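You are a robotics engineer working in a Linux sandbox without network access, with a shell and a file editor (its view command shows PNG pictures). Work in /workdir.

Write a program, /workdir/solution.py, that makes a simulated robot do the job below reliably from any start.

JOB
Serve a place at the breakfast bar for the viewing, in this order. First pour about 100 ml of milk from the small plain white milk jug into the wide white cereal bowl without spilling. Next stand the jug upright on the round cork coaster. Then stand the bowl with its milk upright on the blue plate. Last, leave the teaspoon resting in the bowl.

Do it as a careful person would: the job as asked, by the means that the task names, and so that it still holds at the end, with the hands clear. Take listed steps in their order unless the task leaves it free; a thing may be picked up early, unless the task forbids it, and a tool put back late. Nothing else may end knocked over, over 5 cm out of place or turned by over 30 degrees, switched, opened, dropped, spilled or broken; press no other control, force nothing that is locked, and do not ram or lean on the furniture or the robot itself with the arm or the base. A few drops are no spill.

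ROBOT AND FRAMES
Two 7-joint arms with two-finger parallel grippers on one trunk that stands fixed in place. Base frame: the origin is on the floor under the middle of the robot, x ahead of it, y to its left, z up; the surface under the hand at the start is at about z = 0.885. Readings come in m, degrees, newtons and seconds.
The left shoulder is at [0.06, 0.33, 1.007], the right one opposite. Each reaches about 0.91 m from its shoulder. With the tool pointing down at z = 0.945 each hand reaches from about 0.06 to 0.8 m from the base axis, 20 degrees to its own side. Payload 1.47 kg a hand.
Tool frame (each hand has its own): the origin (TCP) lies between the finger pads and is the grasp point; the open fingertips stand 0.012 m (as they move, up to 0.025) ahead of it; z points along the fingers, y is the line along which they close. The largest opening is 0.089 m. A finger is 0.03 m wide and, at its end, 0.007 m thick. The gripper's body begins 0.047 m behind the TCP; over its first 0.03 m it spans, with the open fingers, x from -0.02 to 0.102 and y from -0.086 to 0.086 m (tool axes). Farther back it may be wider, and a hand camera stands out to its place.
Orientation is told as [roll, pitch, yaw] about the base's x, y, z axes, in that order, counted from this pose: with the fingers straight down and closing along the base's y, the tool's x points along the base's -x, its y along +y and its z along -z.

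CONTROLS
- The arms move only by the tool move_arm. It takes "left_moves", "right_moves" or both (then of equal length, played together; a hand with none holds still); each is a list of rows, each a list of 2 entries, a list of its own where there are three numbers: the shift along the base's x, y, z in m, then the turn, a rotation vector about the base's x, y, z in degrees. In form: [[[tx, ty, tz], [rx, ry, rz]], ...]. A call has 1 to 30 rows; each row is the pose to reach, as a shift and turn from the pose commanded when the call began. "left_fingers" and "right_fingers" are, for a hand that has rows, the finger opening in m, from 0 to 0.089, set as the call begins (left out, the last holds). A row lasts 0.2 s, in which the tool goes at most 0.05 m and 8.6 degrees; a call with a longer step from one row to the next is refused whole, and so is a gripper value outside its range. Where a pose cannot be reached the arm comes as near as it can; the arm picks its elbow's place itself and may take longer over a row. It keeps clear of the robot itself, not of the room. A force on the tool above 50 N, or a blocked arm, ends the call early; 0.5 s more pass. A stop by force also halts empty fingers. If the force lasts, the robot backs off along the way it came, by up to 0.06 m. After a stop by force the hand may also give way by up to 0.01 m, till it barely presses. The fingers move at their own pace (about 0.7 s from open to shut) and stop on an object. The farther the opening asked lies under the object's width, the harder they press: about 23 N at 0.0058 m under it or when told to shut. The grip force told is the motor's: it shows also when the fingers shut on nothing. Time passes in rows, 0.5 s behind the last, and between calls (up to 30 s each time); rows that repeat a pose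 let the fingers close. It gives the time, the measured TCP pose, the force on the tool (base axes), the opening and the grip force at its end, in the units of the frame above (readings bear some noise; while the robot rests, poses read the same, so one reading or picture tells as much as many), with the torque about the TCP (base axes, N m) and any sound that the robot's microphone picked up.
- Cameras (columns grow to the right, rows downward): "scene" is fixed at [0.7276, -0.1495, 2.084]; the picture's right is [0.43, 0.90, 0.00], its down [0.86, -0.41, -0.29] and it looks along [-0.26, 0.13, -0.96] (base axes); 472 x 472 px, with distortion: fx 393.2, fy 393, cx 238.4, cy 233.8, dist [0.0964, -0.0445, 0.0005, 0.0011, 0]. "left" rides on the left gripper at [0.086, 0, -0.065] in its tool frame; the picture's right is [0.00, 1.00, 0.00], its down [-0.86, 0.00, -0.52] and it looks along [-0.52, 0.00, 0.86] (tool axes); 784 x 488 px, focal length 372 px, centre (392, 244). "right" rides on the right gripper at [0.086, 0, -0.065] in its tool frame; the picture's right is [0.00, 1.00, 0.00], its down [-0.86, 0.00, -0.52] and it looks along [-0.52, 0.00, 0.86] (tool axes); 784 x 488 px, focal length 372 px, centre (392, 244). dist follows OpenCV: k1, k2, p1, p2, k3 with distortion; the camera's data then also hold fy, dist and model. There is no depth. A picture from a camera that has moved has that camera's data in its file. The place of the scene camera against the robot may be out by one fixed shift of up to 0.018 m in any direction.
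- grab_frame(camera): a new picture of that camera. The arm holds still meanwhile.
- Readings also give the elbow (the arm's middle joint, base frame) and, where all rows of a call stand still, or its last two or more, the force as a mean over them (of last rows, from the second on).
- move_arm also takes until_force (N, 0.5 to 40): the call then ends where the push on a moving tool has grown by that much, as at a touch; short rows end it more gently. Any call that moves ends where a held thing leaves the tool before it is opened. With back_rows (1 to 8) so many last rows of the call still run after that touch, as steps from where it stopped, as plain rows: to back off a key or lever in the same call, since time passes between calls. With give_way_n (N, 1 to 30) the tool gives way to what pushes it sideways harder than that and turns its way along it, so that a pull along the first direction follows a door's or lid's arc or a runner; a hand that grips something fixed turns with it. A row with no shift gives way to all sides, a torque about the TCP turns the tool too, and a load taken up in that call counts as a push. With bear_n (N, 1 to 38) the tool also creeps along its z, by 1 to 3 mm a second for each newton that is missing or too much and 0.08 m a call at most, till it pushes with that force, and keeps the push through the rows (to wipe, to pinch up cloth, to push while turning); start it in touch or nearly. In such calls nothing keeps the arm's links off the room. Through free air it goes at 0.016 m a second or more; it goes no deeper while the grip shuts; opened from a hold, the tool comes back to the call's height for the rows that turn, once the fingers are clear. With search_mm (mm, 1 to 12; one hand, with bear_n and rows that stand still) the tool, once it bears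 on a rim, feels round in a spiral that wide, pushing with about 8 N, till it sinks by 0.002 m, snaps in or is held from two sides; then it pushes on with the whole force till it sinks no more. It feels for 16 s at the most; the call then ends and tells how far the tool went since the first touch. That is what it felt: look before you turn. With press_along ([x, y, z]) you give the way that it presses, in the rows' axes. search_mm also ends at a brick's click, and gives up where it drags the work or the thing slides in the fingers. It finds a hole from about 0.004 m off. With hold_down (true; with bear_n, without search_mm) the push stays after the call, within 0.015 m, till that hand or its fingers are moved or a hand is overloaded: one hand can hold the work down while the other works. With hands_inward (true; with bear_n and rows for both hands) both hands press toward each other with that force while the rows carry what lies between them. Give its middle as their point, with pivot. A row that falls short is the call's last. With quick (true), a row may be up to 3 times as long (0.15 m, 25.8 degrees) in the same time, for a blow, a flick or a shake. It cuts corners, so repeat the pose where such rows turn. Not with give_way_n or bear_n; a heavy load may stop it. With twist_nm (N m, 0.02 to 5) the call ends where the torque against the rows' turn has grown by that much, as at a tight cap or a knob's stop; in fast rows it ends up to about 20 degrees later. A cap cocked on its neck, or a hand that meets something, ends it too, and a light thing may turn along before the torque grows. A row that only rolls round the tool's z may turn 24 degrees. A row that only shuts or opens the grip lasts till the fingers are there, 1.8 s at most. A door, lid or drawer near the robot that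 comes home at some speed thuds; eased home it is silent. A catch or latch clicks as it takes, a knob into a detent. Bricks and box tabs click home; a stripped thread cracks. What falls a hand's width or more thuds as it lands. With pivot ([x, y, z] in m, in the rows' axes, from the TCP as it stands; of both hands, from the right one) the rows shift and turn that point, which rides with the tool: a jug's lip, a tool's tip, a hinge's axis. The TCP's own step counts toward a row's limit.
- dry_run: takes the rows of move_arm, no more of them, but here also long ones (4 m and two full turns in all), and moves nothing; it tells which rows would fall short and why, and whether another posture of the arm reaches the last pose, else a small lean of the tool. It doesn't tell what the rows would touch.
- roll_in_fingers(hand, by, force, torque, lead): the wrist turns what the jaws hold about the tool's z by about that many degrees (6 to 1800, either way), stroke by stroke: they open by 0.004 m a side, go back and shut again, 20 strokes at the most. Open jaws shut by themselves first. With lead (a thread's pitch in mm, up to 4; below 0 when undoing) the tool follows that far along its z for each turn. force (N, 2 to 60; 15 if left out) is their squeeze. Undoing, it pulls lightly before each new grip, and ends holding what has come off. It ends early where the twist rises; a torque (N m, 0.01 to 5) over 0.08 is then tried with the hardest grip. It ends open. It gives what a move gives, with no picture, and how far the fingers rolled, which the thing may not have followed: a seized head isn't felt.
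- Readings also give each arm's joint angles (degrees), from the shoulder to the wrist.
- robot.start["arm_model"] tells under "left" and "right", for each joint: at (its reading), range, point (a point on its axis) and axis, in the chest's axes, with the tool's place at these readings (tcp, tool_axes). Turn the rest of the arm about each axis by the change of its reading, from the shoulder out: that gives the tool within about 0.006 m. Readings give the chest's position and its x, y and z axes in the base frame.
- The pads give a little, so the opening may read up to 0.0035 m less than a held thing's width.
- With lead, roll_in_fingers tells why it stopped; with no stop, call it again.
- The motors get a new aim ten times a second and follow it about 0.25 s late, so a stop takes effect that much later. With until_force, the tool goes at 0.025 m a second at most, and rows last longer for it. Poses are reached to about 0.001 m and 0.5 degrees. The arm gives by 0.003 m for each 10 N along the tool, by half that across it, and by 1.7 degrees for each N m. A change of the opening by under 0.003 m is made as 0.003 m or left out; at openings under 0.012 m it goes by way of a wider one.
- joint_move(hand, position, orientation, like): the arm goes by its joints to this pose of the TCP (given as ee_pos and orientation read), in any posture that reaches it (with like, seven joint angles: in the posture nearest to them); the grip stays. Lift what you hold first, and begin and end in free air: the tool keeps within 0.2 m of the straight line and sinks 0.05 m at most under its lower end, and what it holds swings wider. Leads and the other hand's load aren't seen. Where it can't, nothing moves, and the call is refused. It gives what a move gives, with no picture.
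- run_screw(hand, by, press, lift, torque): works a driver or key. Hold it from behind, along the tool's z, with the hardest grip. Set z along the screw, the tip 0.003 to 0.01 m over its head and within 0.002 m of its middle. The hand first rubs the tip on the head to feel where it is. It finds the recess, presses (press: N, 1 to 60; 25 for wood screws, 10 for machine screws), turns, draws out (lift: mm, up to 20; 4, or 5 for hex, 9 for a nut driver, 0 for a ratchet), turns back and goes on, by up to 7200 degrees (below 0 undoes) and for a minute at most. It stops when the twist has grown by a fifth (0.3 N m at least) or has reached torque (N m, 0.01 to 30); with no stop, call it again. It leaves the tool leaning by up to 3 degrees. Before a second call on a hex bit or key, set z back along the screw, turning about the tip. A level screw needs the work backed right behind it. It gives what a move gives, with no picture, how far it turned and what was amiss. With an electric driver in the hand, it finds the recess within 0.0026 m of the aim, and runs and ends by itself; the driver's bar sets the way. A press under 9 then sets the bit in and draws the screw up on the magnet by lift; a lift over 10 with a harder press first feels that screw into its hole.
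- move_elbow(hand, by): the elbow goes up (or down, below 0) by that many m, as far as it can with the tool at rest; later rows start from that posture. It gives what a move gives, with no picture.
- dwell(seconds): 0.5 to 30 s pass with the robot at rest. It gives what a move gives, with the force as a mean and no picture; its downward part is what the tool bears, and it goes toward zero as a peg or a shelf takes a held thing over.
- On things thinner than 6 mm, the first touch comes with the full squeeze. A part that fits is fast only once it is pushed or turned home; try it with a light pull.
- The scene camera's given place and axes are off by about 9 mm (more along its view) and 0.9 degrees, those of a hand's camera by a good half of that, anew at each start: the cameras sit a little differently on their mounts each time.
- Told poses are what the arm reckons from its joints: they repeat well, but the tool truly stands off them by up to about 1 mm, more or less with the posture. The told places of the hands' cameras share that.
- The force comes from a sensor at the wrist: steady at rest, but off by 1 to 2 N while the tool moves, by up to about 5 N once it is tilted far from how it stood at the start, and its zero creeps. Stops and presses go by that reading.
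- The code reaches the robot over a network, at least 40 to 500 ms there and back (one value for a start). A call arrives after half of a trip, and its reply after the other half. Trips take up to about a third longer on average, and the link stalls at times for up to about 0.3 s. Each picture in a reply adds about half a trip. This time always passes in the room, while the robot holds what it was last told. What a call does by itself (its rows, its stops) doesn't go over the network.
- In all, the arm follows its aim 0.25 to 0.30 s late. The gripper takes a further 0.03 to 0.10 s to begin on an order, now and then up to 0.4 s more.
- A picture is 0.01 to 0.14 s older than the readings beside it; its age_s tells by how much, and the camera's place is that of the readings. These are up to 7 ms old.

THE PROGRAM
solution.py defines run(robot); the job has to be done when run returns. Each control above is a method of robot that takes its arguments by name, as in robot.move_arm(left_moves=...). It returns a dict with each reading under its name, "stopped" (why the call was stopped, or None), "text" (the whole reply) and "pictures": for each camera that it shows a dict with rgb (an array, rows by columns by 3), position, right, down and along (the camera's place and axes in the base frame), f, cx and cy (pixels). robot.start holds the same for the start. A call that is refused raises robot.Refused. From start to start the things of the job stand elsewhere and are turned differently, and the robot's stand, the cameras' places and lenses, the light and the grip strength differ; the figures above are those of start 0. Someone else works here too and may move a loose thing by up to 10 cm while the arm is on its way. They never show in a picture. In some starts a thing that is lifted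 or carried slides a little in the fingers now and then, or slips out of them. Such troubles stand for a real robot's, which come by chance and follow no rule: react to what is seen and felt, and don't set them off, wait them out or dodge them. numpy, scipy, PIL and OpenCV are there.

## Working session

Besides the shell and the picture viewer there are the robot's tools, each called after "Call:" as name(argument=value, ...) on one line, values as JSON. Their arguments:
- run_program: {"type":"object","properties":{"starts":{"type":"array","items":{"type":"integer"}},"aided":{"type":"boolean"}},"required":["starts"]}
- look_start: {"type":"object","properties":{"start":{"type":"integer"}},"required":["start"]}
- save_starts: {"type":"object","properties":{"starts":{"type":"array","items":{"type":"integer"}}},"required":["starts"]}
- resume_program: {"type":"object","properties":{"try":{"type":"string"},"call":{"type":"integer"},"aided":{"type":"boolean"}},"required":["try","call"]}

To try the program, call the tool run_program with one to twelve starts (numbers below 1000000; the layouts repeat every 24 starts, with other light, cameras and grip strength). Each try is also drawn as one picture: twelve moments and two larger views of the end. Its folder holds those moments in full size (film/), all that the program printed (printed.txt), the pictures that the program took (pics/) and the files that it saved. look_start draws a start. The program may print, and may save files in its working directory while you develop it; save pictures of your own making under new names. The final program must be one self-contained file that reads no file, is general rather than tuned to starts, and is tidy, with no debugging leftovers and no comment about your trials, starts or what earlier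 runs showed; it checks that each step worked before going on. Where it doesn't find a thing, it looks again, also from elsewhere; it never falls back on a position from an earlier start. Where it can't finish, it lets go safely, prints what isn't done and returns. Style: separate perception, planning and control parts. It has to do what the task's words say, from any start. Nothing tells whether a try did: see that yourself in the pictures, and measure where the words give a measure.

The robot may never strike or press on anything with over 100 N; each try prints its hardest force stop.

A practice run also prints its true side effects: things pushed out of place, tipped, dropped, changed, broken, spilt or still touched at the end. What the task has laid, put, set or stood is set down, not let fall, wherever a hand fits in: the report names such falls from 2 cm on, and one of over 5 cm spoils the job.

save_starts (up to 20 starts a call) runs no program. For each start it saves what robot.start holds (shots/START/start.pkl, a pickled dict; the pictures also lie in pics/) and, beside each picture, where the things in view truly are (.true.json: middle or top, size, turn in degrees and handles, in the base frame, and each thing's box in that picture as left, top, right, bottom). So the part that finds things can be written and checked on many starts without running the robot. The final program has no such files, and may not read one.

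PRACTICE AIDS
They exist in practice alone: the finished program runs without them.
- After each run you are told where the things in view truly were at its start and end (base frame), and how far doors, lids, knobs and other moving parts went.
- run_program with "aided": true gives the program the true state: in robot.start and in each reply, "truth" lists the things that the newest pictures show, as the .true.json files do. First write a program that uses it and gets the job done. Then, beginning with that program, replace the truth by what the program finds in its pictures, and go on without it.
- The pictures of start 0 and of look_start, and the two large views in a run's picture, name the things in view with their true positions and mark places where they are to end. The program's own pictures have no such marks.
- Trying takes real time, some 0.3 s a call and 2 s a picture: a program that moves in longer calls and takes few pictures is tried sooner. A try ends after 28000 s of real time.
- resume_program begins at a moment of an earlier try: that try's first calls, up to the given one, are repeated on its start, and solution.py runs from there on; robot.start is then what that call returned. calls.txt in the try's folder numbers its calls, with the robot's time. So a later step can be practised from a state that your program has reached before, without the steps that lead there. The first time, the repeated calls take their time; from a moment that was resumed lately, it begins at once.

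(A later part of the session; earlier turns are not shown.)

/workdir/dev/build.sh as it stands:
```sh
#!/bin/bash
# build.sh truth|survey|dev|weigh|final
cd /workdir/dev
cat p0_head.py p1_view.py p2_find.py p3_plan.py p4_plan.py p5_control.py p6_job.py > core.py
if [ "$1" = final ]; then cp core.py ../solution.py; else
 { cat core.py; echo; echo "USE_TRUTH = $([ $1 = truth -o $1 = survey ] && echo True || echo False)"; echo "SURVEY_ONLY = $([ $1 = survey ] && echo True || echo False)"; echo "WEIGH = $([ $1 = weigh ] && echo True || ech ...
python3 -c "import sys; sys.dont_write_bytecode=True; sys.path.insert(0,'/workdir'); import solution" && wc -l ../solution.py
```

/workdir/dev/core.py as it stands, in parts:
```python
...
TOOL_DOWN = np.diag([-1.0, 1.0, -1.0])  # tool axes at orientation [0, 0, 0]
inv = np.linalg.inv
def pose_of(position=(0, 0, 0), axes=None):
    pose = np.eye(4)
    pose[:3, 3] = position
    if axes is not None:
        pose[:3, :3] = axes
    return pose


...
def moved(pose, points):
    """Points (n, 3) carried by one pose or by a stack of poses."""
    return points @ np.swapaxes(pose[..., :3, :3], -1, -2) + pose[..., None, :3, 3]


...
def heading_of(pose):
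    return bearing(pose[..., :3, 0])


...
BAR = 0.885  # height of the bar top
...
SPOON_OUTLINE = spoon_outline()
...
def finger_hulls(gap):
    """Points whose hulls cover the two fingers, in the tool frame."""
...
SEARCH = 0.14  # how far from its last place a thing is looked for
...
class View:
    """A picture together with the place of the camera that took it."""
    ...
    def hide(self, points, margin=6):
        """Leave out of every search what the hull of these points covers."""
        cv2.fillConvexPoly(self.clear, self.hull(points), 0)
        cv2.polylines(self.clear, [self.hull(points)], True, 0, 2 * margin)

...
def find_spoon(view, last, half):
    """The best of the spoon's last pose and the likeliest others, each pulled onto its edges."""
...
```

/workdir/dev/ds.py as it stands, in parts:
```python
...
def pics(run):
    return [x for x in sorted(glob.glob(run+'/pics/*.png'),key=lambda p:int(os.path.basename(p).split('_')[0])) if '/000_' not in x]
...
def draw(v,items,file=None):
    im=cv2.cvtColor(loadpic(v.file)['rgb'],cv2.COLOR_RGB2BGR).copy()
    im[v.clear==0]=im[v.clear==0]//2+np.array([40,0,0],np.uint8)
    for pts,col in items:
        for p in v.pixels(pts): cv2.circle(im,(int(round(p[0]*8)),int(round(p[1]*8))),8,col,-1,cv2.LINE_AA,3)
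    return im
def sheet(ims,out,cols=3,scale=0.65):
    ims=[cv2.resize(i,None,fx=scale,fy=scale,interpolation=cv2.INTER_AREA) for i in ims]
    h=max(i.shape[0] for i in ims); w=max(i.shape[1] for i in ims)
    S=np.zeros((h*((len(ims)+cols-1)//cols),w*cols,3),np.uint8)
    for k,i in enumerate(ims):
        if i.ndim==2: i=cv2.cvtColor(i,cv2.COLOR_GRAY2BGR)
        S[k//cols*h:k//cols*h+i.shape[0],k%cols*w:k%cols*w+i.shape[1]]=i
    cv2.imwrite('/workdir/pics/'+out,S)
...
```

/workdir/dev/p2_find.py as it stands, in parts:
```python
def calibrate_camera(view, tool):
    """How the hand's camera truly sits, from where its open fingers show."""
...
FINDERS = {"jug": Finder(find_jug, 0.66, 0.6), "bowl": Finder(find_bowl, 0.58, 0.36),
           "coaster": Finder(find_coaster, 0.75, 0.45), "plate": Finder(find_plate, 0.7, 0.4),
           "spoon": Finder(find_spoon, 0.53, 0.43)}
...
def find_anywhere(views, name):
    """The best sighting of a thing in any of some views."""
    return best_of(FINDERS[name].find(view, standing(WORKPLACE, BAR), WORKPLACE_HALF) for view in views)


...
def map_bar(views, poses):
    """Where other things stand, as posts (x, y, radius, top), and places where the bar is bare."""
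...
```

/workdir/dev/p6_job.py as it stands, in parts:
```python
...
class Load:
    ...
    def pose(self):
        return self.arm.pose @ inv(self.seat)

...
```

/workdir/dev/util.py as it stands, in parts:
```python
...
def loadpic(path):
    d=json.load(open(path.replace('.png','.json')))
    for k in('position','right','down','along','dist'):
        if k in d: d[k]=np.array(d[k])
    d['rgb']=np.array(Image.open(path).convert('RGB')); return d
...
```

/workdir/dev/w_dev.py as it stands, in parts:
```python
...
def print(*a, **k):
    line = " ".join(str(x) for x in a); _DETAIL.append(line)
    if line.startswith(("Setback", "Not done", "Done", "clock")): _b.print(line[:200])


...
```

Call:
run_program(starts=[176,177,178,179,180,181,182,183,184,185,186,187], aided=true)

```text
start 176: the program ran to its end; ended at 316 s after 171 calls; force stops 0; side effects: none; picture: runs/054_start176/film.png
truly, at the start (base frame, m): milk jug middle [0.746, 0.066, 0.935], turned 141.0 degrees; cereal bowl middle [0.469, -0.216, 0.919], turned -123.0 degrees; coaster middle [0.745, -0.103, 0.888], turned -25.0 degrees; side plate middle [0.35, 0.065, 0.903], turned -90.0 degrees; teaspoon middle [0.225, 0.471, 0.892], turned 104.0 degrees; washing-up liquid pump middle [0.588, 0.83, 1.043], slid to -0.0 (shut 0.0, open 0.013); tap lever middle [0.64, 0.645, 0.966], turned to 0.0 degrees (shut 0.0, open 50.0); washing-up liquid bottle middle [0.575, 0.83, 0.946], turned -90.0 degrees; teacup middle [0.595, 0.51, 0.92], turned 110.0 degrees; round place mat middle [0.35, 0.755, 0.887], turned -90.0 degrees; plug middle [0.678, 0.81, 0.901], turned 90.0 degrees; teapot lid middle [0.71, 0.403, 0.992], turned -90.0 degrees; tea bag middle [0.731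, 0.545, 0.894]; teapot middle [0.71, 0.405, 0.936], turned -90.0 degrees; tea tray middle [0.66, 0.405, 0.893], turned -90.0 degrees; dinner plate middle [0.35, 0.065, 0.899], turned -90.0 degrees
truly, at the end (base frame, m): milk jug middle [0.741, -0.083, 0.941], turned 94.0 degrees; cereal bowl middle [0.353, 0.063, 0.932], turned -77.0 degrees; coaster middle [0.745, -0.103, 0.888], turned -25.0 degrees; side plate middle [0.35, 0.065, 0.903], turned -90.0 degrees; teaspoon middle [0.344, 0.092, 0.945], turned -74.0 degrees
truly, parts that move: washing-up liquid pump slides from 0 (shut) to 13 (open) mm: -0 at the start, -0 to -0 on the way, -0 at the end; tap lever turns from 0 (shut) to 50 (open) degrees: 0 at the start, 0 to 0 on the way, 0 at the end
Done, with about 98 ml of milk in the bowl
[L3] gj14.4 held@9:turn12 [h3] ml0/0.18 r125w29 ml0/0.13 slid [h3] gj13.3 ml0/0.18 r55w52 gj12.6 [h3] ml75/0.90 r29w16 gj11.8 ml98/0.91 [h2] pick7 streak0.25
clock 315.9 calls 171 pics 38 cpu 39

start 177: the program ran to its end; ended at 344 s after 161 calls; force stops 0; side effects: none; picture: runs/054_start177/film.png
truly, at the start (base frame, m): milk jug middle [0.742, 0.047, 0.935], turned -180.0 degrees; cereal bowl middle [0.364, -0.442, 0.919], turned -31.0 degrees; coaster middle [0.857, -0.149, 0.888], turned -82.0 degrees; side plate middle [0.35, -0.035, 0.903], turned -90.0 degrees; teaspoon middle [0.387, 0.292, 0.892], turned 158.0 degrees; tap lever middle [0.64, 0.545, 0.966], turned to 0.0 degrees (shut 0.0, open 50.0); teacup middle [0.595, 0.41, 0.92], turned 110.0 degrees; washing-up liquid pump middle [0.588, 0.73, 1.043], slid to -0.0 (shut 0.0, open 0.013); round place mat middle [0.35, 0.655, 0.887], turned -90.0 degrees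; teapot lid middle [0.71, 0.303, 0.992], turned -90.0 degrees; washing-up liquid bottle middle [0.575, 0.73, 0.946], turned -90.0 degrees; teapot middle [0.71, 0.305, 0.936], turned -90.0 degrees; tea tray middle [0.66, 0.305, 0.893], turned -90.0 degrees; teacup middle [0.595, 0.2, 0.92], turned -110.0 degrees; tea bag middle [0.731, 0.445, 0.894]
truly, at the end (base frame, m): milk jug middle [0.839, -0.142, 0.941], turned 145.0 degrees; cereal bowl middle [0.35, -0.036, 0.932], turned 29.0 degrees; coaster middle [0.857, -0.149, 0.888], turned -82.0 degrees; side plate middle [0.35, -0.035, 0.903], turned -90.0 degrees; teaspoon middle [0.354, -0.003, 0.946], turned -96.0 degrees
truly, parts that move: tap lever turns from 0 (shut) to 50 (open) degrees: 0 at the start, 0 to 0 on the way, 0 at the end; washing-up liquid pump slides from 0 (shut) to 13 (open) mm: -0 at the start, -0 to -0 on the way, -0 at the end
Done, with about 102 ml of milk in the bowl
[R3] ml0/0.16 r124w32 ml23/0.71 r48w91 [h2] ml88/0.90 r35w32 ml102/0.89 [h1] pick8 streak0.32
clock 343.8 calls 161 pics 35 cpu 38

start 178: the program ran to its end; ended at 288 s after 139 calls; force stops 0; side effects: none; picture: runs/054_start178/film.png
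truly, at the start (base frame, m): milk jug middle [0.848, -0.151, 0.935], turned -66.0 degrees; cereal bowl middle [0.336, -0.338, 0.919], turned 130.0 degrees; coaster middle [0.791, 0.001, 0.888], turned -92.0 degrees; side plate middle [0.4, 0.065, 0.903], turned -90.0 degrees; teaspoon middle [0.427, 0.317, 0.892], turned -107.0 degrees; dinner plate middle [0.4, 0.065, 0.899], turned -90.0 degrees; round place mat middle [0.4, 0.065, 0.886], turned -90.0 degrees
truly, at the end (base frame, m): milk jug middle [0.782, -0.017, 0.941], turned -97.0 degrees; cereal bowl middle [0.4, 0.065, 0.932], turned -155.0 degrees; coaster middle [0.791, 0.001, 0.888], turned -92.0 degrees; side plate middle [0.4, 0.065, 0.903], turned -90.0 degrees; teaspoon middle [0.403, 0.096, 0.945], turned -96.0 degrees
Done, with about 92 ml of milk in the bowl
[R5] ml0/0.10 r123w22 ml11/0.79 r35w96 ml92/0.90 [h2] pick8 streak0.45
clock 287.5 calls 139 pics 32 cpu 33

start 179: the program ran to its end; ended at 359 s after 180 calls; force stops 0; side effects: none; picture: runs/054_start179/film.png
truly, at the start (base frame, m): milk jug middle [0.819, -0.226, 0.935], turned 11.0 degrees; cereal bowl middle [0.304, -0.471, 0.919], turned -113.0 degrees; coaster middle [0.657, -0.291, 0.888], turned -115.0 degrees; side plate middle [0.35, -0.135, 0.903], turned -90.0 degrees; teaspoon middle [0.307, 0.294, 0.892], turned 108.0 degrees; round place mat middle [0.35, 0.555, 0.887], turned -90.0 degrees; washing-up liquid pump middle [0.588, 0.63, 1.043], slid to -0.0 (shut 0.0, open 0.013); tap lever middle [0.64, 0.445, 0.966], turned to 0.0 degrees (shut 0.0, open 50.0); teacup middle [0.595, 0.31, 0.92], turned 110.0 degrees; washing-up liquid bottle middle [0.575, 0.63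, 0.946], turned -90.0 degrees; dinner plate middle [0.35, -0.135, 0.899], turned -90.0 degrees; round place mat middle [0.35, -0.135, 0.886], turned -90.0 degrees
truly, at the end (base frame, m): milk jug middle [0.642, -0.288, 0.941], turned -159.0 degrees; cereal bowl middle [0.35, -0.136, 0.932], turned -54.0 degrees; coaster middle [0.657, -0.291, 0.888], turned -115.0 degrees; side plate middle [0.35, -0.135, 0.903], turned -90.0 degrees; teaspoon middle [0.344, -0.1, 0.947], turned -84.0 degrees
truly, parts that move: washing-up liquid pump slides from 0 (shut) to 13 (open) mm: -0 at the start, -0 to -0 on the way, -0 at the end; tap lever turns from 0 (shut) to 50 (open) degrees: 0 at the start, 0 to 0 on the way, 0 at the end
Done, with about 100 ml of milk in the bowl
[R9stop] [R3] ml0/0.11 r125w4 ml0/0.09 r35w74 ml76/0.86 r12w33 ml100/0.90 [h1] gb12.5 pick7 streak0.49
clock 359.1 calls 180 pics 42 cpu 58

start 180: the program ran to its end; ended at 273 s after 143 calls; force stops 0; side effects: none; picture: runs/054_start180/film.png
truly, at the start (base frame, m): milk jug middle [0.708, -0.124, 0.935], turned -116.0 degrees; cereal bowl middle [0.374, -0.151, 0.919], turned 52.0 degrees; coaster middle [0.782, -0.435, 0.888], turned -139.0 degrees; side plate middle [0.576, 0.081, 0.903], turned -135.0 degrees; teaspoon middle [0.731, 0.365, 0.892], turned -27.0 degrees; dinner plate middle [0.576, 0.081, 0.899], turned -135.0 degrees
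truly, at the end (base frame, m): milk jug middle [0.77, -0.441, 0.941], turned -150.0 degrees; cereal bowl middle [0.577, 0.083, 0.932], turned 83.0 degrees; coaster middle [0.782, -0.435, 0.888], turned -139.0 degrees; side plate middle [0.576, 0.081, 0.903], turned -135.0 degrees; teaspoon middle [0.592, 0.114, 0.946], turned -120.0 degrees
Done, with about 96 ml of milk in the bowl
[R3] held@9:turn11 [h2] ml0/0.08 r124w0 ml10/0.78 r33w128 ml96/0.91 [h1] pick7 streak0.47
clock 272.8 calls 143 pics 33 cpu 35

start 181: the program ran to its end; ended at 282 s after 143 calls; force stops 0; side effects: none; picture: runs/054_start181/film.png
truly, at the start (base frame, m): milk jug middle [0.759, 0.05, 0.935], turned 161.0 degrees; cereal bowl middle [0.505, -0.202, 0.919], turned -145.0 degrees; coaster middle [0.848, -0.086, 0.888], turned -89.0 degrees; side plate middle [0.4, 0.115, 0.903], turned -90.0 degrees; teaspoon middle [0.332, 0.421, 0.892], turned -176.0 degrees; dinner plate middle [0.4, 0.115, 0.899], turned -90.0 degrees; round place mat middle [0.4, 0.115, 0.886], turned -90.0 degrees
truly, at the end (base frame, m): milk jug middle [0.833, -0.082, 0.941], turned 160.0 degrees; cereal bowl middle [0.402, 0.118, 0.932], turned -98.0 degrees; coaster middle [0.848, -0.086, 0.888], turned -89.0 degrees; side plate middle [0.4, 0.115, 0.903], turned -90.0 degrees; teaspoon middle [0.396, 0.152, 0.946], turned -77.0 degrees
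truly, parts that move: tap lever turns from 0 (shut) to 50 (open) degrees: 0 at the start, 0 to 0 on the way, 0 at the end
Done, with about 96 ml of milk in the bowl
[R3] gj16.6 [h2] ml0/0.21 r126w10 gj15.8 ml10/0.66 gj16.6 gj15.8 r36w85 ml96/0.90 [h1] pick8 streak0.32
clock 281.9 calls 143 pics 35 cpu 34

start 182: the program ran to its end; ended at 346 s after 181 calls; force stops 0; side effects: none; picture: runs/054_start182/film.png
truly, at the start (base frame, m): milk jug middle [0.828, 0.071, 0.935], turned -179.0 degrees; cereal bowl middle [0.647, -0.409, 0.919], turned -103.0 degrees; coaster middle [0.764, -0.068, 0.888], turned -19.0 degrees; side plate middle [0.45, 0.015, 0.903], turned -90.0 degrees; teaspoon middle [0.362, 0.427, 0.892], turned 133.0 degrees; round place mat middle [0.45, 0.705, 0.887], turned -90.0 degrees; washing-up liquid pump middle [0.688, 0.78, 1.043], slid to -0.0 (shut 0.0, open 0.013); teacup middle [0.695, 0.46, 0.92], turned 110.0 degrees; tap lever middle [0.74, 0.594, 0.966], turned to 0.0 degrees (shut 0.0, open 50.0); washing-up liquid bottle middle [0.675, 0.78, 0.946], turned -90.0 degrees
truly, at the end (base frame, m): milk jug middle [0.749, -0.065, 0.941], turned 146.0 degrees; cereal bowl middle [0.449, 0.017, 0.932], turned -42.0 degrees; coaster middle [0.764, -0.068, 0.888], turned -19.0 degrees; side plate middle [0.45, 0.015, 0.903], turned -90.0 degrees; teaspoon middle [0.443, 0.043, 0.945], turned -77.0 degrees
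truly, parts that move: washing-up liquid pump slides from 0 (shut) to 13 (open) mm: -0 at the start, -0 to -0 on the way, -0 at the end; tap lever turns from 0 (shut) to 50 (open) degrees: 0 at the start, 0 to 0 on the way, 0 at the end
Done, with about 94 ml of milk in the bowl
[L8stop] [R3] held@13:turn10 [h3] ml0/0.13 r125w0 ml0/0.13 r34w50 ml76/0.89 r10w14 ml94/0.89 [h1] pick7 streak0.25
clock 345.5 calls 181 pics 39 cpu 52

start 183: the program ran to its end; ended at 341 s after 186 calls; force stops 0; side effects: none; picture: runs/054_start183/film.png
truly, at the start (base frame, m): milk jug middle [0.604, 0.252, 0.935], turned 17.0 degrees; cereal bowl middle [0.383, -0.05, 0.919], turned 173.0 degrees; coaster middle [0.831, -0.007, 0.888], turned -39.0 degrees; side plate middle [0.35, 0.365, 0.903], turned -90.0 degrees; teaspoon middle [0.413, 0.776, 0.892], turned -9.0 degrees; dinner plate middle [0.35, 0.365, 0.899], turned -90.0 degrees; round place mat middle [0.35, 0.365, 0.886], turned -90.0 degrees
truly, at the end (base frame, m): milk jug middle [0.834, 0.01, 0.941], turned 74.0 degrees; cereal bowl middle [0.352, 0.364, 0.932], turned -143.0 degrees; coaster middle [0.831, -0.007, 0.888], turned -39.0 degrees; side plate middle [0.35, 0.365, 0.903], turned -90.0 degrees; teaspoon middle [0.35, 0.395, 0.947], turned -102.0 degrees
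truly, parts that move: tap lever turns from 0 (shut) to 50 (open) degrees: 0 at the start, 0 to 0 on the way, 0 at the end
Setback: stopped in row 7 (left hand): the held thing left the tool; the commanded pose is now the measured one
Done, with about 92 ml of milk in the bowl
[L6] gj14.8 held@9:turn17 [h4] ml0/0.12 r125w11 ml10/0.63 gj14.3 r35w82 ml92/0.88 [h3] gb12.0 close-spoon@31:0.09 nopick spoon@32:moved63 nopick pick8 spoon@37:moved36 pick8 streak0.39
clock 341.1 calls 186 pics 39 cpu 41

start 184: the program ran to its end; ended at 324 s after 170 calls; force stops 0; side effects: none; picture: runs/054_start184/film.png
truly, at the start (base frame, m): milk jug middle [0.806, 0.098, 0.935], turned -7.0 degrees; cereal bowl middle [0.386, -0.228, 0.919], turned 62.0 degrees; coaster middle [0.797, -0.139, 0.888], turned -139.0 degrees; side plate middle [0.45, 0.115, 0.903], turned -90.0 degrees; teaspoon middle [0.441, 0.41, 0.892], turned 27.0 degrees; round place mat middle [0.45, 0.805, 0.887], turned -90.0 degrees; tap lever middle [0.74, 0.694, 0.966], turned to 0.0 degrees (shut 0.0, open 50.0); teacup middle [0.695, 0.56, 0.92], turned 110.0 degrees; washing-up liquid pump middle [0.688, 0.88, 1.043], slid to -0.0 (shut 0.0, open 0.013); washing-up liquid bottle middle [0.675, 0.88, 0.946], turned -90.0 degrees; teapot lid middle [0.81, 0.453, 0.992], turned -90.0 degrees; teacup middle [0.695, 0.35, 0.92], turned -110.0 degrees; tea tray middle [0.76, 0.455, 0.893], turned -90.0 degrees; teapot middle [0.81, 0.455, 0.936], turned -90.0 degrees; tea bag middle [0.831, 0.595, 0.894]
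truly, at the end (base frame, m): milk jug middle [0.79, -0.155, 0.941], turned -94.0 degrees; cereal bowl middle [0.45, 0.114, 0.932], turned 76.0 degrees; coaster middle [0.797, -0.139, 0.888], turned -139.0 degrees; side plate middle [0.45, 0.115, 0.903], turned -90.0 degrees; teaspoon middle [0.448, 0.146, 0.946], turned -88.0 degrees
truly, parts that move: tap lever turns from 0 (shut) to 50 (open) degrees: 0 at the start, 0 to 0 on the way, 0 at the end; washing-up liquid pump slides from 0 (shut) to 13 (open) mm: -0 at the start, -0 to -0 on the way, -0 at the end
Done, with about 92 ml of milk in the bowl
[L9stop] [R4] gj14.4 held@13:turn12 [h4] ml0/0.17 r125w4 ml0/0.23 gj13.2 r35w91 [h4] ml92/0.90 [h2] close-bowl@30:0.45 pick7 streak0.33
clock 324.3 calls 170 pics 40 cpu 55

start 185: the program ran to its end; ended at 323 s after 156 calls; force stops 0; side effects: none; picture: runs/054_start185/film.png
truly, at the start (base frame, m): milk jug middle [0.764, 0.198, 0.935], turned 153.0 degrees; cereal bowl middle [0.289, -0.095, 0.919], turned -101.0 degrees; coaster middle [0.853, -0.045, 0.888], turned -56.0 degrees; side plate middle [0.35, 0.165, 0.903], turned -90.0 degrees; teaspoon middle [0.302, 0.398, 0.892], turned 179.0 degrees; round place mat middle [0.35, 0.855, 0.887], turned -90.0 degrees; teacup middle [0.595, 0.61, 0.92], turned 110.0 degrees; dinner plate middle [0.35, 0.165, 0.899], turned -90.0 degrees; tap lever middle [0.64, 0.745, 0.966], turned to 0.0 degrees (shut 0.0, open 50.0); round place mat middle [0.35, 0.165, 0.886], turned -90.0 degrees; washing-up liquid pump middle [0.588, 0.93, 1.043], slid to -0.0 (shut 0.0, open 0.013)
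truly, at the end (base frame, m): milk jug middle [0.838, -0.038, 0.941], turned 149.0 degrees; cereal bowl middle [0.349, 0.163, 0.932], turned -86.0 degrees; coaster middle [0.853, -0.045, 0.888], turned -55.0 degrees; side plate middle [0.35, 0.165, 0.903], turned -90.0 degrees; teaspoon middle [0.341, 0.198, 0.947], turned -78.0 degrees
truly, parts that move: tap lever turns from 0 (shut) to 50 (open) degrees: 0 at the start, 0 to 0 on the way, 0 at the end; washing-up liquid pump slides from 0 (shut) to 13 (open) mm: -0 at the start, -0 to -0 on the way, -0 at the end
Done, with about 98 ml of milk in the bowl
[R3] ml0/0.09 r125w26 ml0/0.10 r51w60 ml68/0.84 r19w52 ml98/0.88 [h1] pick8 streak0.37
clock 322.5 calls 156 pics 34 cpu 39

start 186: the program ran to its end; ended at 362 s after 176 calls; force stops 0; side effects: none; picture: runs/054_start186/film.png
truly, at the start (base frame, m): milk jug middle [0.851, -0.003, 0.935], turned 175.0 degrees; cereal bowl middle [0.543, -0.333, 0.919], turned -123.0 degrees; coaster middle [0.719, -0.135, 0.888], turned -82.0 degrees; side plate middle [0.45, 0.065, 0.903], turned -90.0 degrees; teaspoon middle [0.333, 0.464, 0.892], turned 70.0 degrees; dinner plate middle [0.45, 0.065, 0.899], turned -90.0 degrees; round place mat middle [0.45, 0.065, 0.886], turned -90.0 degrees
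truly, at the end (base frame, m): milk jug middle [0.702, -0.124, 0.941], turned 133.0 degrees; cereal bowl middle [0.451, 0.065, 0.932], turned -75.0 degrees; coaster middle [0.719, -0.135, 0.888], turned -82.0 degrees; side plate middle [0.45, 0.065, 0.903], turned -90.0 degrees; teaspoon middle [0.441, 0.096, 0.946], turned -73.0 degrees
Done, with about 94 ml of milk in the bowl
[R10stop] [R3] ml0/0.19 r126w56 ml0/0.20 r82w27 ml32/0.90 r15w51 ml94/0.93 [h2] pick7 streak0.33
clock 362.0 calls 176 pics 38 cpu 52

start 187: the program ran to its end; ended at 321 s after 150 calls; force stops 0; side effects: none; picture: runs/054_start187/film.png
truly, at the start (base frame, m): milk jug middle [0.842, -0.151, 0.935], turned -106.0 degrees; cereal bowl middle [0.263, -0.453, 0.919], turned -178.0 degrees; coaster middle [0.712, -0.377, 0.888], turned -15.0 degrees; side plate middle [0.35, -0.035, 0.903], turned -90.0 degrees; teaspoon middle [0.329, 0.418, 0.892], turned -37.0 degrees; teacup middle [0.595, 0.41, 0.92], turned 110.0 degrees; round place mat middle [0.35, 0.655, 0.887], turned -90.0 degrees; tap lever middle [0.64, 0.545, 0.966], turned to 0.0 degrees (shut 0.0, open 50.0); teacup middle [0.595, 0.2, 0.92], turned -110.0 degrees; teapot lid middle [0.71, 0.303, 0.992], turned -90.0 degrees; washing-up liquid pump middle [0.588, 0.73, 1.043], slid to -0.0 (shut 0.0, open 0.013); tea tray middle [0.66, 0.305, 0.893], turned -90.0 degrees; teapot middle [0.71, 0.305, 0.936], turned -90.0 degrees
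truly, at the end (base frame, m): milk jug middle [0.695, -0.383, 0.941], turned -152.0 degrees; cereal bowl middle [0.351, -0.035, 0.932], turned -88.0 degrees; coaster middle [0.712, -0.377, 0.888], turned -15.0 degrees; side plate middle [0.35, -0.035, 0.903], turned -90.0 degrees; teaspoon middle [0.354, -0.001, 0.946], turned -96.0 degrees
truly, parts that move: tap lever turns from 0 (shut) to 50 (open) degrees: 0 at the start, 0 to 0 on the way, 0 at the end; washing-up liquid pump slides from 0 (shut) to 13 (open) mm: -0 at the start, -0 to -0 on the way, -0 at the end
Done, with about 96 ml of milk in the bowl
[R4] ml0/0.10 r124w38 ml20/0.83 gj15.6 r42w75 ml96/0.89 [h1] spoon@29:moved67 nopick pick8 streak0.32
clock 320.7 calls 150 pics 35 cpu 40
```

```bash
cd /workdir/dev; cp p*.py w_dev.py old9/; ./build.sh final; awk 'length>110' ../solution.py; cp ../solution.py old9/solution_final.py
```

```text
2051 ../solution.py
```

Call:
run_program(starts=[212,213,214,215,216,217,218,219,220,221,222,223])

```text
start 212: the program ran to its end; ended at 425 s after 221 calls; force stops 0; side effects: none; picture: runs/055_start212/film.png
truly, at the start (base frame, m): milk jug middle [0.858, 0.072, 0.935], turned 40.0 degrees; cereal bowl middle [0.481, -0.354, 0.919], turned 141.0 degrees; coaster middle [0.7, -0.341, 0.888], turned 16.0 degrees; side plate middle [0.45, 0.015, 0.903], turned -90.0 degrees; teaspoon middle [0.514, 0.36, 0.892], turned 161.0 degrees; dinner plate middle [0.45, 0.015, 0.899], turned -90.0 degrees; round place mat middle [0.45, 0.015, 0.886], turned -90.0 degrees
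truly, at the end (base frame, m): milk jug middle [0.702, -0.324, 0.941], turned 75.0 degrees; cereal bowl middle [0.45, 0.015, 0.932], turned -175.0 degrees; coaster middle [0.7, -0.341, 0.888], turned 16.0 degrees; side plate middle [0.45, 0.015, 0.903], turned -90.0 degrees; teaspoon middle [0.514, 0.36, 0.892], turned 161.0 degrees
truly, parts that move: tap lever turns from 0 (shut) to 50 (open) degrees: 0 at the start, 0 to 0 on the way, 0 at the end
Setback: no way to handle the spoon
Setback: no way to handle the spoon
Setback: no way to handle the spoon
Setback: no way to handle the spoon
Setback: no way to handle the spoon
Setback: no way to handle the spoon
Setback: no way to handle the spoon
Setback: no way to handle the spoon
Setback: no way to handle the spoon
Setback: no way to handle the spoon
Setback: no way to handle the spoon
Setback: no way to handle the spoon
Not done: leave the spoon in the bowl

start 213: the program ran to its end; ended at 291 s after 165 calls; force stops 0; side effects: none; picture: runs/055_start213/film.png
truly, at the start (base frame, m): milk jug middle [0.836, -0.024, 0.935], turned 136.0 degrees; cereal bowl middle [0.289, -0.456, 0.919], turned 178.0 degrees; coaster middle [0.684, -0.325, 0.888], turned -85.0 degrees; side plate middle [0.35, -0.035, 0.903], turned -90.0 degrees; teaspoon middle [0.298, 0.404, 0.892], turned -151.0 degrees; dinner plate middle [0.35, -0.035, 0.899], turned -90.0 degrees; round place mat middle [0.35, -0.035, 0.886], turned -90.0 degrees
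truly, at the end (base frame, m): milk jug middle [0.667, -0.319, 0.941], turned 145.0 degrees; cereal bowl middle [0.351, -0.034, 0.932], turned -90.0 degrees; coaster middle [0.684, -0.325, 0.888], turned -85.0 degrees; side plate middle [0.35, -0.035, 0.903], turned -90.0 degrees; teaspoon middle [0.347, 0.0, 0.946], turned -83.0 degrees
truly, parts that move: tap lever turns from 0 (shut) to 50 (open) degrees: 0 at the start, 0 to 0 on the way, 0 at the end; washing-up liquid pump slides from 0 (shut) to 13 (open) mm: -0 at the start, -0 to -0 on the way, -0 at the end
Done, with about 98 ml of milk in the bowl

start 214: the program ran to its end; ended at 378 s after 210 calls; force stops 0; side effects: none; picture: runs/055_start214/film.png
truly, at the start (base frame, m): milk jug middle [0.821, -0.028, 0.935], turned 65.0 degrees; cereal bowl middle [0.525, -0.397, 0.919], turned -161.0 degrees; coaster middle [0.82, -0.234, 0.888], turned -36.0 degrees; side plate middle [0.5, 0.015, 0.903], turned -90.0 degrees; teaspoon middle [0.585, 0.367, 0.892], turned -83.0 degrees; dinner plate middle [0.5, 0.015, 0.899], turned -90.0 degrees; round place mat middle [0.5, 0.015, 0.886], turned -90.0 degrees
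truly, at the end (base frame, m): milk jug middle [0.827, -0.249, 0.941], turned -62.0 degrees; cereal bowl middle [0.498, 0.017, 0.932], turned -116.0 degrees; coaster middle [0.82, -0.234, 0.888], turned -36.0 degrees; side plate middle [0.5, 0.015, 0.903], turned -90.0 degrees; teaspoon middle [0.499, 0.053, 0.947], turned -115.0 degrees
Setback: right hand to [ 0.38 -0.4   1.05]: no way there
Setback: right hand to [ 0.76 -0.1   0.98]: out of reach
Setback: right hand to [0.77 0.12 0.98]: out of reach
Setback: right hand to [0.84 0.01 0.98]: fell short
Setback: no way to handle the jug
Done, with about 92 ml of milk in the bowl

start 215: the program ran to its end; ended at 312 s after 185 calls; force stops 0; side effects: none; picture: runs/055_start215/film.png
truly, at the start (base frame, m): milk jug middle [0.875, -0.189, 0.935], turned -70.0 degrees; cereal bowl middle [0.291, -0.057, 0.919], turned -46.0 degrees; coaster middle [0.711, -0.427, 0.888], turned 59.0 degrees; side plate middle [0.647, 0.152, 0.903], turned -135.0 degrees; teaspoon middle [0.771, 0.473, 0.892], turned 148.0 degrees
truly, at the end (base frame, m): milk jug middle [0.725, -0.444, 0.941], turned -36.0 degrees; cereal bowl middle [0.649, 0.151, 0.932], turned 15.0 degrees; coaster middle [0.711, -0.427, 0.888], turned 59.0 degrees; side plate middle [0.647, 0.152, 0.903], turned -135.0 degrees; teaspoon middle [0.661, 0.186, 0.947], turned -111.0 degrees
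Done, with about 98 ml of milk in the bowl

start 216: the program ran to its end; ended at 334 s after 164 calls; force stops 0; side effects: none; picture: runs/055_start216/film.png
truly, at the start (base frame, m): milk jug middle [0.768, -0.227, 0.935], turned -141.0 degrees; cereal bowl middle [0.538, -0.346, 0.919], turned 100.0 degrees; coaster middle [0.861, 0.002, 0.888], turned -7.0 degrees; side plate middle [0.45, 0.065, 0.903], turned -90.0 degrees; teaspoon middle [0.469, 0.489, 0.892], turned 156.0 degrees; dinner plate middle [0.45, 0.065, 0.899], turned -90.0 degrees; round place mat middle [0.45, 0.065, 0.886], turned -90.0 degrees
truly, at the end (base frame, m): milk jug middle [0.859, -0.015, 0.941], turned -97.0 degrees; cereal bowl middle [0.451, 0.066, 0.932], turned 158.0 degrees; coaster middle [0.861, 0.002, 0.888], turned -7.0 degrees; side plate middle [0.45, 0.065, 0.903], turned -90.0 degrees; teaspoon middle [0.45, 0.098, 0.946], turned -92.0 degrees
truly, parts that move: tap lever turns from 0 (shut) to 50 (open) degrees: 0 at the start, 0 to 0 on the way, 0 at the end
Done, with about 100 ml of milk in the bowl

start 217: the program ran to its end; ended at 387 s after 214 calls; force stops 0; side effects: none; picture: runs/055_start217/film.png
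truly, at the start (base frame, m): milk jug middle [0.828, 0.052, 0.935], turned 163.0 degrees; cereal bowl middle [0.493, -0.233, 0.919], turned -105.0 degrees; coaster middle [0.698, -0.133, 0.888], turned 100.0 degrees; side plate middle [0.35, 0.165, 0.903], turned -90.0 degrees; teaspoon middle [0.209, 0.582, 0.892], turned 75.0 degrees; dinner plate middle [0.35, 0.165, 0.899], turned -90.0 degrees; round place mat middle [0.35, 0.165, 0.886], turned -90.0 degrees
truly, at the end (base frame, m): milk jug middle [0.706, -0.113, 0.941], turned 78.0 degrees; cereal bowl middle [0.348, 0.166, 0.932], turned -59.0 degrees; coaster middle [0.698, -0.133, 0.888], turned 100.0 degrees; side plate middle [0.35, 0.165, 0.903], turned -90.0 degrees; teaspoon middle [0.335, 0.197, 0.946], turned -73.0 degrees
Setback: stopped in row 11 (left hand): the held thing left the tool; the commanded pose is now the measured one
Setback: stopped in row 8 (left hand): the held thing left the tool; the commanded pose is now the measured one
Done, with about 98 ml of milk in the bowl

start 218: the program ran to its end; ended at 303 s after 161 calls; force stops 0; side effects: none; picture: runs/055_start218/film.png
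truly, at the start (base frame, m): milk jug middle [0.683, 0.126, 0.935], turned -163.0 degrees; cereal bowl middle [0.568, -0.252, 0.919], turned -43.0 degrees; coaster middle [0.921, -0.199, 0.888], turned -8.0 degrees; side plate middle [0.4, 0.065, 0.903], turned -90.0 degrees; teaspoon middle [0.382, 0.368, 0.892], turned 86.0 degrees; round place mat middle [0.4, 0.755, 0.887], turned -90.0 degrees; teacup middle [0.645, 0.51, 0.92], turned 110.0 degrees; tap lever middle [0.69, 0.645, 0.966], turned to 0.0 degrees (shut 0.0, open 50.0); washing-up liquid pump middle [0.638, 0.83, 1.043], slid to -0.0 (shut 0.0, open 0.013); dinner plate middle [0.4, 0.065, 0.899], turned -90.0 degrees; round place mat middle [0.4, 0.065, 0.886], turned -90.0 degrees; washing-up liquid bottle middle [0.625, 0.83, 0.946], turned -90.0 degrees; teacup middle [0.645, 0.3, 0.92], turned -110.0 degrees; teapot lid middle [0.76, 0.403, 0.992], turned -90.0 degrees
truly, at the end (base frame, m): milk jug middle [0.908, -0.184, 0.941], turned 120.0 degrees; cereal bowl middle [0.401, 0.066, 0.932], turned 2.0 degrees; coaster middle [0.921, -0.199, 0.888], turned -8.0 degrees; side plate middle [0.4, 0.065, 0.903], turned -90.0 degrees; teaspoon middle [0.398, 0.103, 0.947], turned -86.0 degrees
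truly, parts that move: tap lever turns from 0 (shut) to 50 (open) degrees: 0 at the start, 0 to 0 on the way, 0 at the end; washing-up liquid pump slides from 0 (shut) to 13 (open) mm: -0 at the start, -0 to -0 on the way, -0 at the end
Done, with about 96 ml of milk in the bowl

start 219: the program ran to its end; ended at 306 s after 158 calls; force stops 0; side effects: none; picture: runs/055_start219/film.png
truly, at the start (base frame, m): milk jug middle [0.838, -0.06, 0.935], turned 72.0 degrees; cereal bowl middle [0.52, -0.26, 0.919], turned 89.0 degrees; coaster middle [0.794, -0.234, 0.888], turned 26.0 degrees; side plate middle [0.45, 0.015, 0.903], turned -90.0 degrees; teaspoon middle [0.317, 0.353, 0.892], turned 80.0 degrees; dinner plate middle [0.45, 0.015, 0.899], turned -90.0 degrees; round place mat middle [0.45, 0.015, 0.886], turned -90.0 degrees
truly, at the end (base frame, m): milk jug middle [0.784, -0.22, 0.941], turned 129.0 degrees; cereal bowl middle [0.45, 0.013, 0.932], turned 133.0 degrees; coaster middle [0.794, -0.234, 0.888], turned 26.0 degrees; side plate middle [0.45, 0.015, 0.903], turned -90.0 degrees; teaspoon middle [0.437, 0.047, 0.947], turned -69.0 degrees
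Done, with about 98 ml of milk in the bowl

start 220: the program ran to its end; ended at 383 s after 182 calls; force stops 0; side effects: none; picture: runs/055_start220/film.png
truly, at the start (base frame, m): milk jug middle [0.934, -0.22, 0.935], turned 41.0 degrees; cereal bowl middle [0.327, -0.018, 0.919], turned -178.0 degrees; coaster middle [0.636, -0.266, 0.888], turned -64.0 degrees; side plate middle [0.647, 0.152, 0.903], turned -135.0 degrees; teaspoon middle [0.74, 0.46, 0.892], turned -170.0 degrees
truly, at the end (base frame, m): milk jug middle [0.646, -0.252, 0.941], turned 55.0 degrees; cereal bowl middle [0.649, 0.152, 0.932], turned -150.0 degrees; coaster middle [0.636, -0.267, 0.888], turned -64.0 degrees; side plate middle [0.647, 0.152, 0.903], turned -135.0 degrees; teaspoon middle [0.659, 0.18, 0.945], turned -107.0 degrees
Done, with about 98 ml of milk in the bowl

start 221: the program ran to its end; ended at 291 s after 161 calls; force stops 0; side effects: none; picture: runs/055_start221/film.png
truly, at the start (base frame, m): milk jug middle [0.755, -0.033, 0.935], turned 123.0 degrees; cereal bowl middle [0.43, -0.267, 0.919], turned 140.0 degrees; coaster middle [0.783, -0.204, 0.888], turned 155.0 degrees; side plate middle [0.45, 0.015, 0.903], turned -90.0 degrees; teaspoon middle [0.384, 0.366, 0.892], turned -93.0 degrees; dinner plate middle [0.45, 0.015, 0.899], turned -90.0 degrees; round place mat middle [0.45, 0.015, 0.886], turned -90.0 degrees
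truly, at the end (base frame, m): milk jug middle [0.781, -0.19, 0.941], turned 85.0 degrees; cereal bowl middle [0.451, 0.015, 0.932], turned -175.0 degrees; coaster middle [0.783, -0.204, 0.888], turned 155.0 degrees; side plate middle [0.45, 0.015, 0.903], turned -90.0 degrees; teaspoon middle [0.444, 0.049, 0.946], turned -79.0 degrees
truly, parts that move: tap lever turns from 0 (shut) to 50 (open) degrees: 0 at the start, 0 to 0 on the way, 0 at the end
Done, with about 98 ml of milk in the bowl

start 222: the program ran to its end; ended at 439 s after 203 calls; force stops 0; side effects: none; picture: runs/055_start222/film.png
truly, at the start (base frame, m): milk jug middle [0.911, 0.14, 0.935], turned 41.0 degrees; cereal bowl middle [0.404, -0.247, 0.919], turned -65.0 degrees; coaster middle [0.882, -0.043, 0.888], turned -86.0 degrees; side plate middle [0.5, 0.115, 0.903], turned -90.0 degrees; teaspoon middle [0.528, 0.582, 0.892], turned -20.0 degrees; round place mat middle [0.5, 0.805, 0.887], turned -90.0 degrees
truly, at the end (base frame, m): milk jug middle [0.878, -0.028, 0.941], turned 105.0 degrees; cereal bowl middle [0.501, 0.114, 0.932], turned -52.0 degrees; coaster middle [0.882, -0.043, 0.888], turned -86.0 degrees; side plate middle [0.5, 0.115, 0.903], turned -90.0 degrees; teaspoon middle [0.505, 0.145, 0.945], turned -91.0 degrees
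truly, parts that move: tap lever turns from 0 (shut) to 50 (open) degrees: 0 at the start, 0 to 0 on the way, 0 at the end
Setback: stopped in row 16 (left hand): the held thing left the tool; the commanded pose is now the measured one
Done, with about 94 ml of milk in the bowl

start 223: the program ran to its end; ended at 270 s after 150 calls; force stops 0; side effects: none; picture: runs/055_start223/film.png
truly, at the start (base frame, m): milk jug middle [0.877, 0.027, 0.935], turned -84.0 degrees; cereal bowl middle [0.205, 0.004, 0.919], turned 56.0 degrees; coaster middle [0.589, -0.309, 0.888], turned 32.0 degrees; side plate middle [0.576, 0.223, 0.903], turned -135.0 degrees; teaspoon middle [0.785, 0.376, 0.892], turned -5.0 degrees
truly, at the end (base frame, m): milk jug middle [0.601, -0.324, 0.941], turned -58.0 degrees; cereal bowl middle [0.578, 0.222, 0.932], turned 132.0 degrees; coaster middle [0.589, -0.309, 0.888], turned 32.0 degrees; side plate middle [0.576, 0.223, 0.903], turned -135.0 degrees; teaspoon middle [0.583, 0.254, 0.946], turned -99.0 degrees
Done, with about 100 ml of milk in the bowl
```

```bash
cd /workdir/dev; export OMP_NUM_THREADS=1 OPENBLAS_NUM_THREADS=1; sed -n '/^def map_bar/,$p' p2_find.py; cat > t_surv.py <<'EOF'
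from ds import *
def survey_of(run):
    st=pickle.load(open('/workdir/shots/0/start.pkl','rb')); V=[]; M={}
    for f in pics(run)[:4]:
        h='left' if 'left' in f else 'right'; p=st['pictures'][h]
        C=np.eye(4); C[:3,:3]=np.array([[0,1,0],[-.8556,0,-.5176],[-.5176,0,.8556]]).T; C[:3,3]=(.086,0,-.065)
        rot=Rotation.from_euler('xyz',st[h+'_orientation'],degrees=True).as_matrix()@TOOL_DOWN
        C=inv(pose_of(st[h+'_ee_pos'],rot))@View(p).told
        q=loadpic(f); T=View(q).told@inv(C); m=calibrate_camera(View(q),T); v=View(q,m.pose); v.file=f
        for g in finger_hulls(.089): v.hide(moved(T,g))
        V.append(v)
    S={n:find_anywhere(V,n) for n in FINDERS}
    return st,V,S
if __name__=='__main__':
    st,V,S=survey_of(sys.argv[1]); P={n:s.pose for n,s in S.items()}
    for n,s in S.items(): print(n,s.pose[:2,3],round(heading_of(s.pose)),round(s.score,2))
    c,b=map_bar(V,P); print(len(c),len(b)); d=np.linalg.norm(c[:,:2]-P['spoon'][:2,3],axis=1); print(c[np.argsort(d)[:6]])
    sheet([draw(v,[(np.c_[c[:,:2],np.full(len(c),BAR)],(0,0,255)),(moved(P['spoon'],SPOON_OUTLINE.points),(0,255,0))]) for v in V[:2]],'s.png',2,.9)
EOF
python3 t_surv.py ../runs/055_start212
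```

```text
def map_bar(views, poses):
    """Where other things stand, as posts (x, y, radius, top), and places where the bar is bare."""
    cell = 0.005
    steps = np.arange(-WORKPLACE_HALF, WORKPLACE_HALF, cell)
    xy = np.stack(np.meshgrid(steps, steps), -1) + WORKPLACE
    edged, plain = bar_masks(views, xy, cell)
    for name, pose in poses.items():
        for x, radius, _ in POSTS[name]:
            edged &= np.linalg.norm(xy - (pose @ shift(x))[:2, 3], axis=2) > radius + 0.015
    solid = edged.astype(np.uint8)
    for operation, radius in ((cv2.MORPH_CLOSE, 0.03), (cv2.MORPH_OPEN, 0.03), (cv2.MORPH_CLOSE, 0.1)):
        solid = cv2.morphologyEx(solid, operation, disc(radius, cell))
    for contour in cv2.findContours(solid, cv2.RETR_EXTERNAL, cv2.CHAIN_APPROX_SIMPLE)[0]:
        cv2.fillConvexPoly(solid, cv2.convexHull(contour), 1)
    inward = cell * cv2.distanceTransform(solid, cv2.DIST_L2, 3)
    tops = BAR + np.minimum(0.06 + 1.5 * inward, CLUTTER_HEIGHT)
    clutter = np.dstack([xy, np.full(solid.shape, 0.028), tops])[::8, ::8][solid[::8, ::8] > 0]
    bare = cv2.erode((plain & (solid == 0)).astype(np.uint8), disc(LOAD_RADIUS, cell))
    return clutter, xy[::4, ::4][bare[::4, ::4] > 0]
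jug [0.8385 0.0587] -139 0.84
bowl [ 0.4757 -0.356 ] 0 0.77
coaster [ 0.6937 -0.3398] 0 1.0
plate [0.4509 0.0106] 0 0.99
spoon [0.5142 0.3592] 164 0.42
114 405
[[0.65   0.36   0.028  0.9736]
 [0.65   0.32   0.028  0.9736]
 [0.65   0.4    0.028  0.9665]
 [0.65   0.28   0.028  0.9808]
 [0.65   0.44   0.028  0.9624]
 [0.69   0.36   0.028  1.025 ]]
```

View /workdir/pics/s.png

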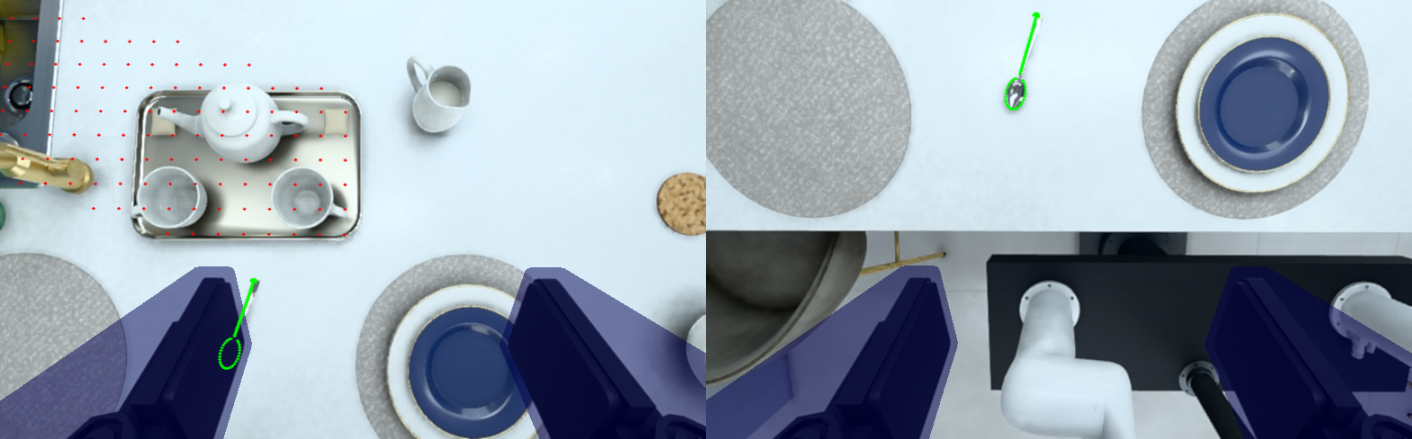

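```bash
cd /workdir/dev; export OMP_NUM_THREADS=1 OPENBLAS_NUM_THREADS=1; ls ../runs/055_start212/pics/*.png | xargs -n1 basename | head -30 | tr '\n' ' '; cat > t_212.py <<'EOF'
from t_surv import *
run='../runs/055_start212'
st,V,S=survey_of(run); ims=[]
for f in pics(run)[4:16]:
    q=loadpic(f); v=View(q); h='left' if 'left' in f else 'right'
    if 'scene' not in f:
        p=st['pictures'][h]; rot=Rotation.from_euler('xyz',st[h+'_orientation'],degrees=True).as_matrix()@TOOL_DOWN
        C=inv(pose_of(st[h+'_ee_pos'],rot))@View(p).told; T=v.told@inv(C); v=View(q,calibrate_camera(v,T).pose)
        for g in finger_hulls(.089): v.hide(moved(T,g))
    v.file=f
    a=find_anywhere([v],'spoon'); b=find_spoon(v,S['spoon'].pose,SEARCH)
    print(os.path.basename(f),a.pose[:2,3],round(heading_of(a.pose)),round(a.score,2),'| near',b.pose[:2,3],round(heading_of(b.pose)),round(b.score,2))
    ims.append(draw(v,[(moved(a.pose,SPOON_OUTLINE.points),(0,0,255))]))
sheet(ims,'s.png',3,.55)
EOF
python3 t_212.py
```

```text
000_left.png 000_right.png 000_scene.png 004_left.png 006_left.png 010_right.png 013_right.png 017_left.png 018_scene.png 024_right.png 026_right.png 030_right.png 032_right.png 051_left.png 053_left.png 058_left.png 060_left.png 068_left.png 073_left.png 076_left.png 079_left.png 083_left.png 097_left.png 102_left.png 106_left.png 110_left.png 116_left.png 122_left.png 126_left.png 128_left.png 017_left.png [0.8733 0.2198] -96 0.37 | near [0.7138 0.5268] -174 0.26
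018_scene.png [0.8819 0.2851] -98 0.57 | near [0.7249 0.2189] 167 0.36
024_right.png [0.7892 0.1659] 0 0.16 | near [0.7129 0.1646] 176 0.14
026_right.png [0.799  0.1742] 7 0.28 | near [0.7465 0.1786] -174 0.01
030_right.png [0.8702 0.2418] -99 0.24 | near [0.5241 0.361 ] 158 0.0
032_right.png [0.8711 0.2393] -99 0.27 | near [0.5241 0.361 ] 158 0.0
051_left.png [0.7968 0.0008] -154 0.22 | near [0.5241 0.361 ] 158 0.0
053_left.png [ 0.7966 -0.1561] 110 0.14 | near [0.5241 0.361 ] 158 0.0
058_left.png [ 1.0567 -0.5628] 118 0.26 | near [0.5241 0.361 ] 158 0.0
060_left.png [0.8159 0.0551] -39 0.22 | near [0.5241 0.361 ] 158 0.0
068_left.png [ 0.42   -0.3403] 59 0.13 | near [0.5241 0.361 ] 158 0.0
073_left.png [ 0.6019 -0.6343] 37 0.26 | near [0.5241 0.361 ] 158 0.0xargs: basename: terminated by signal 13
```

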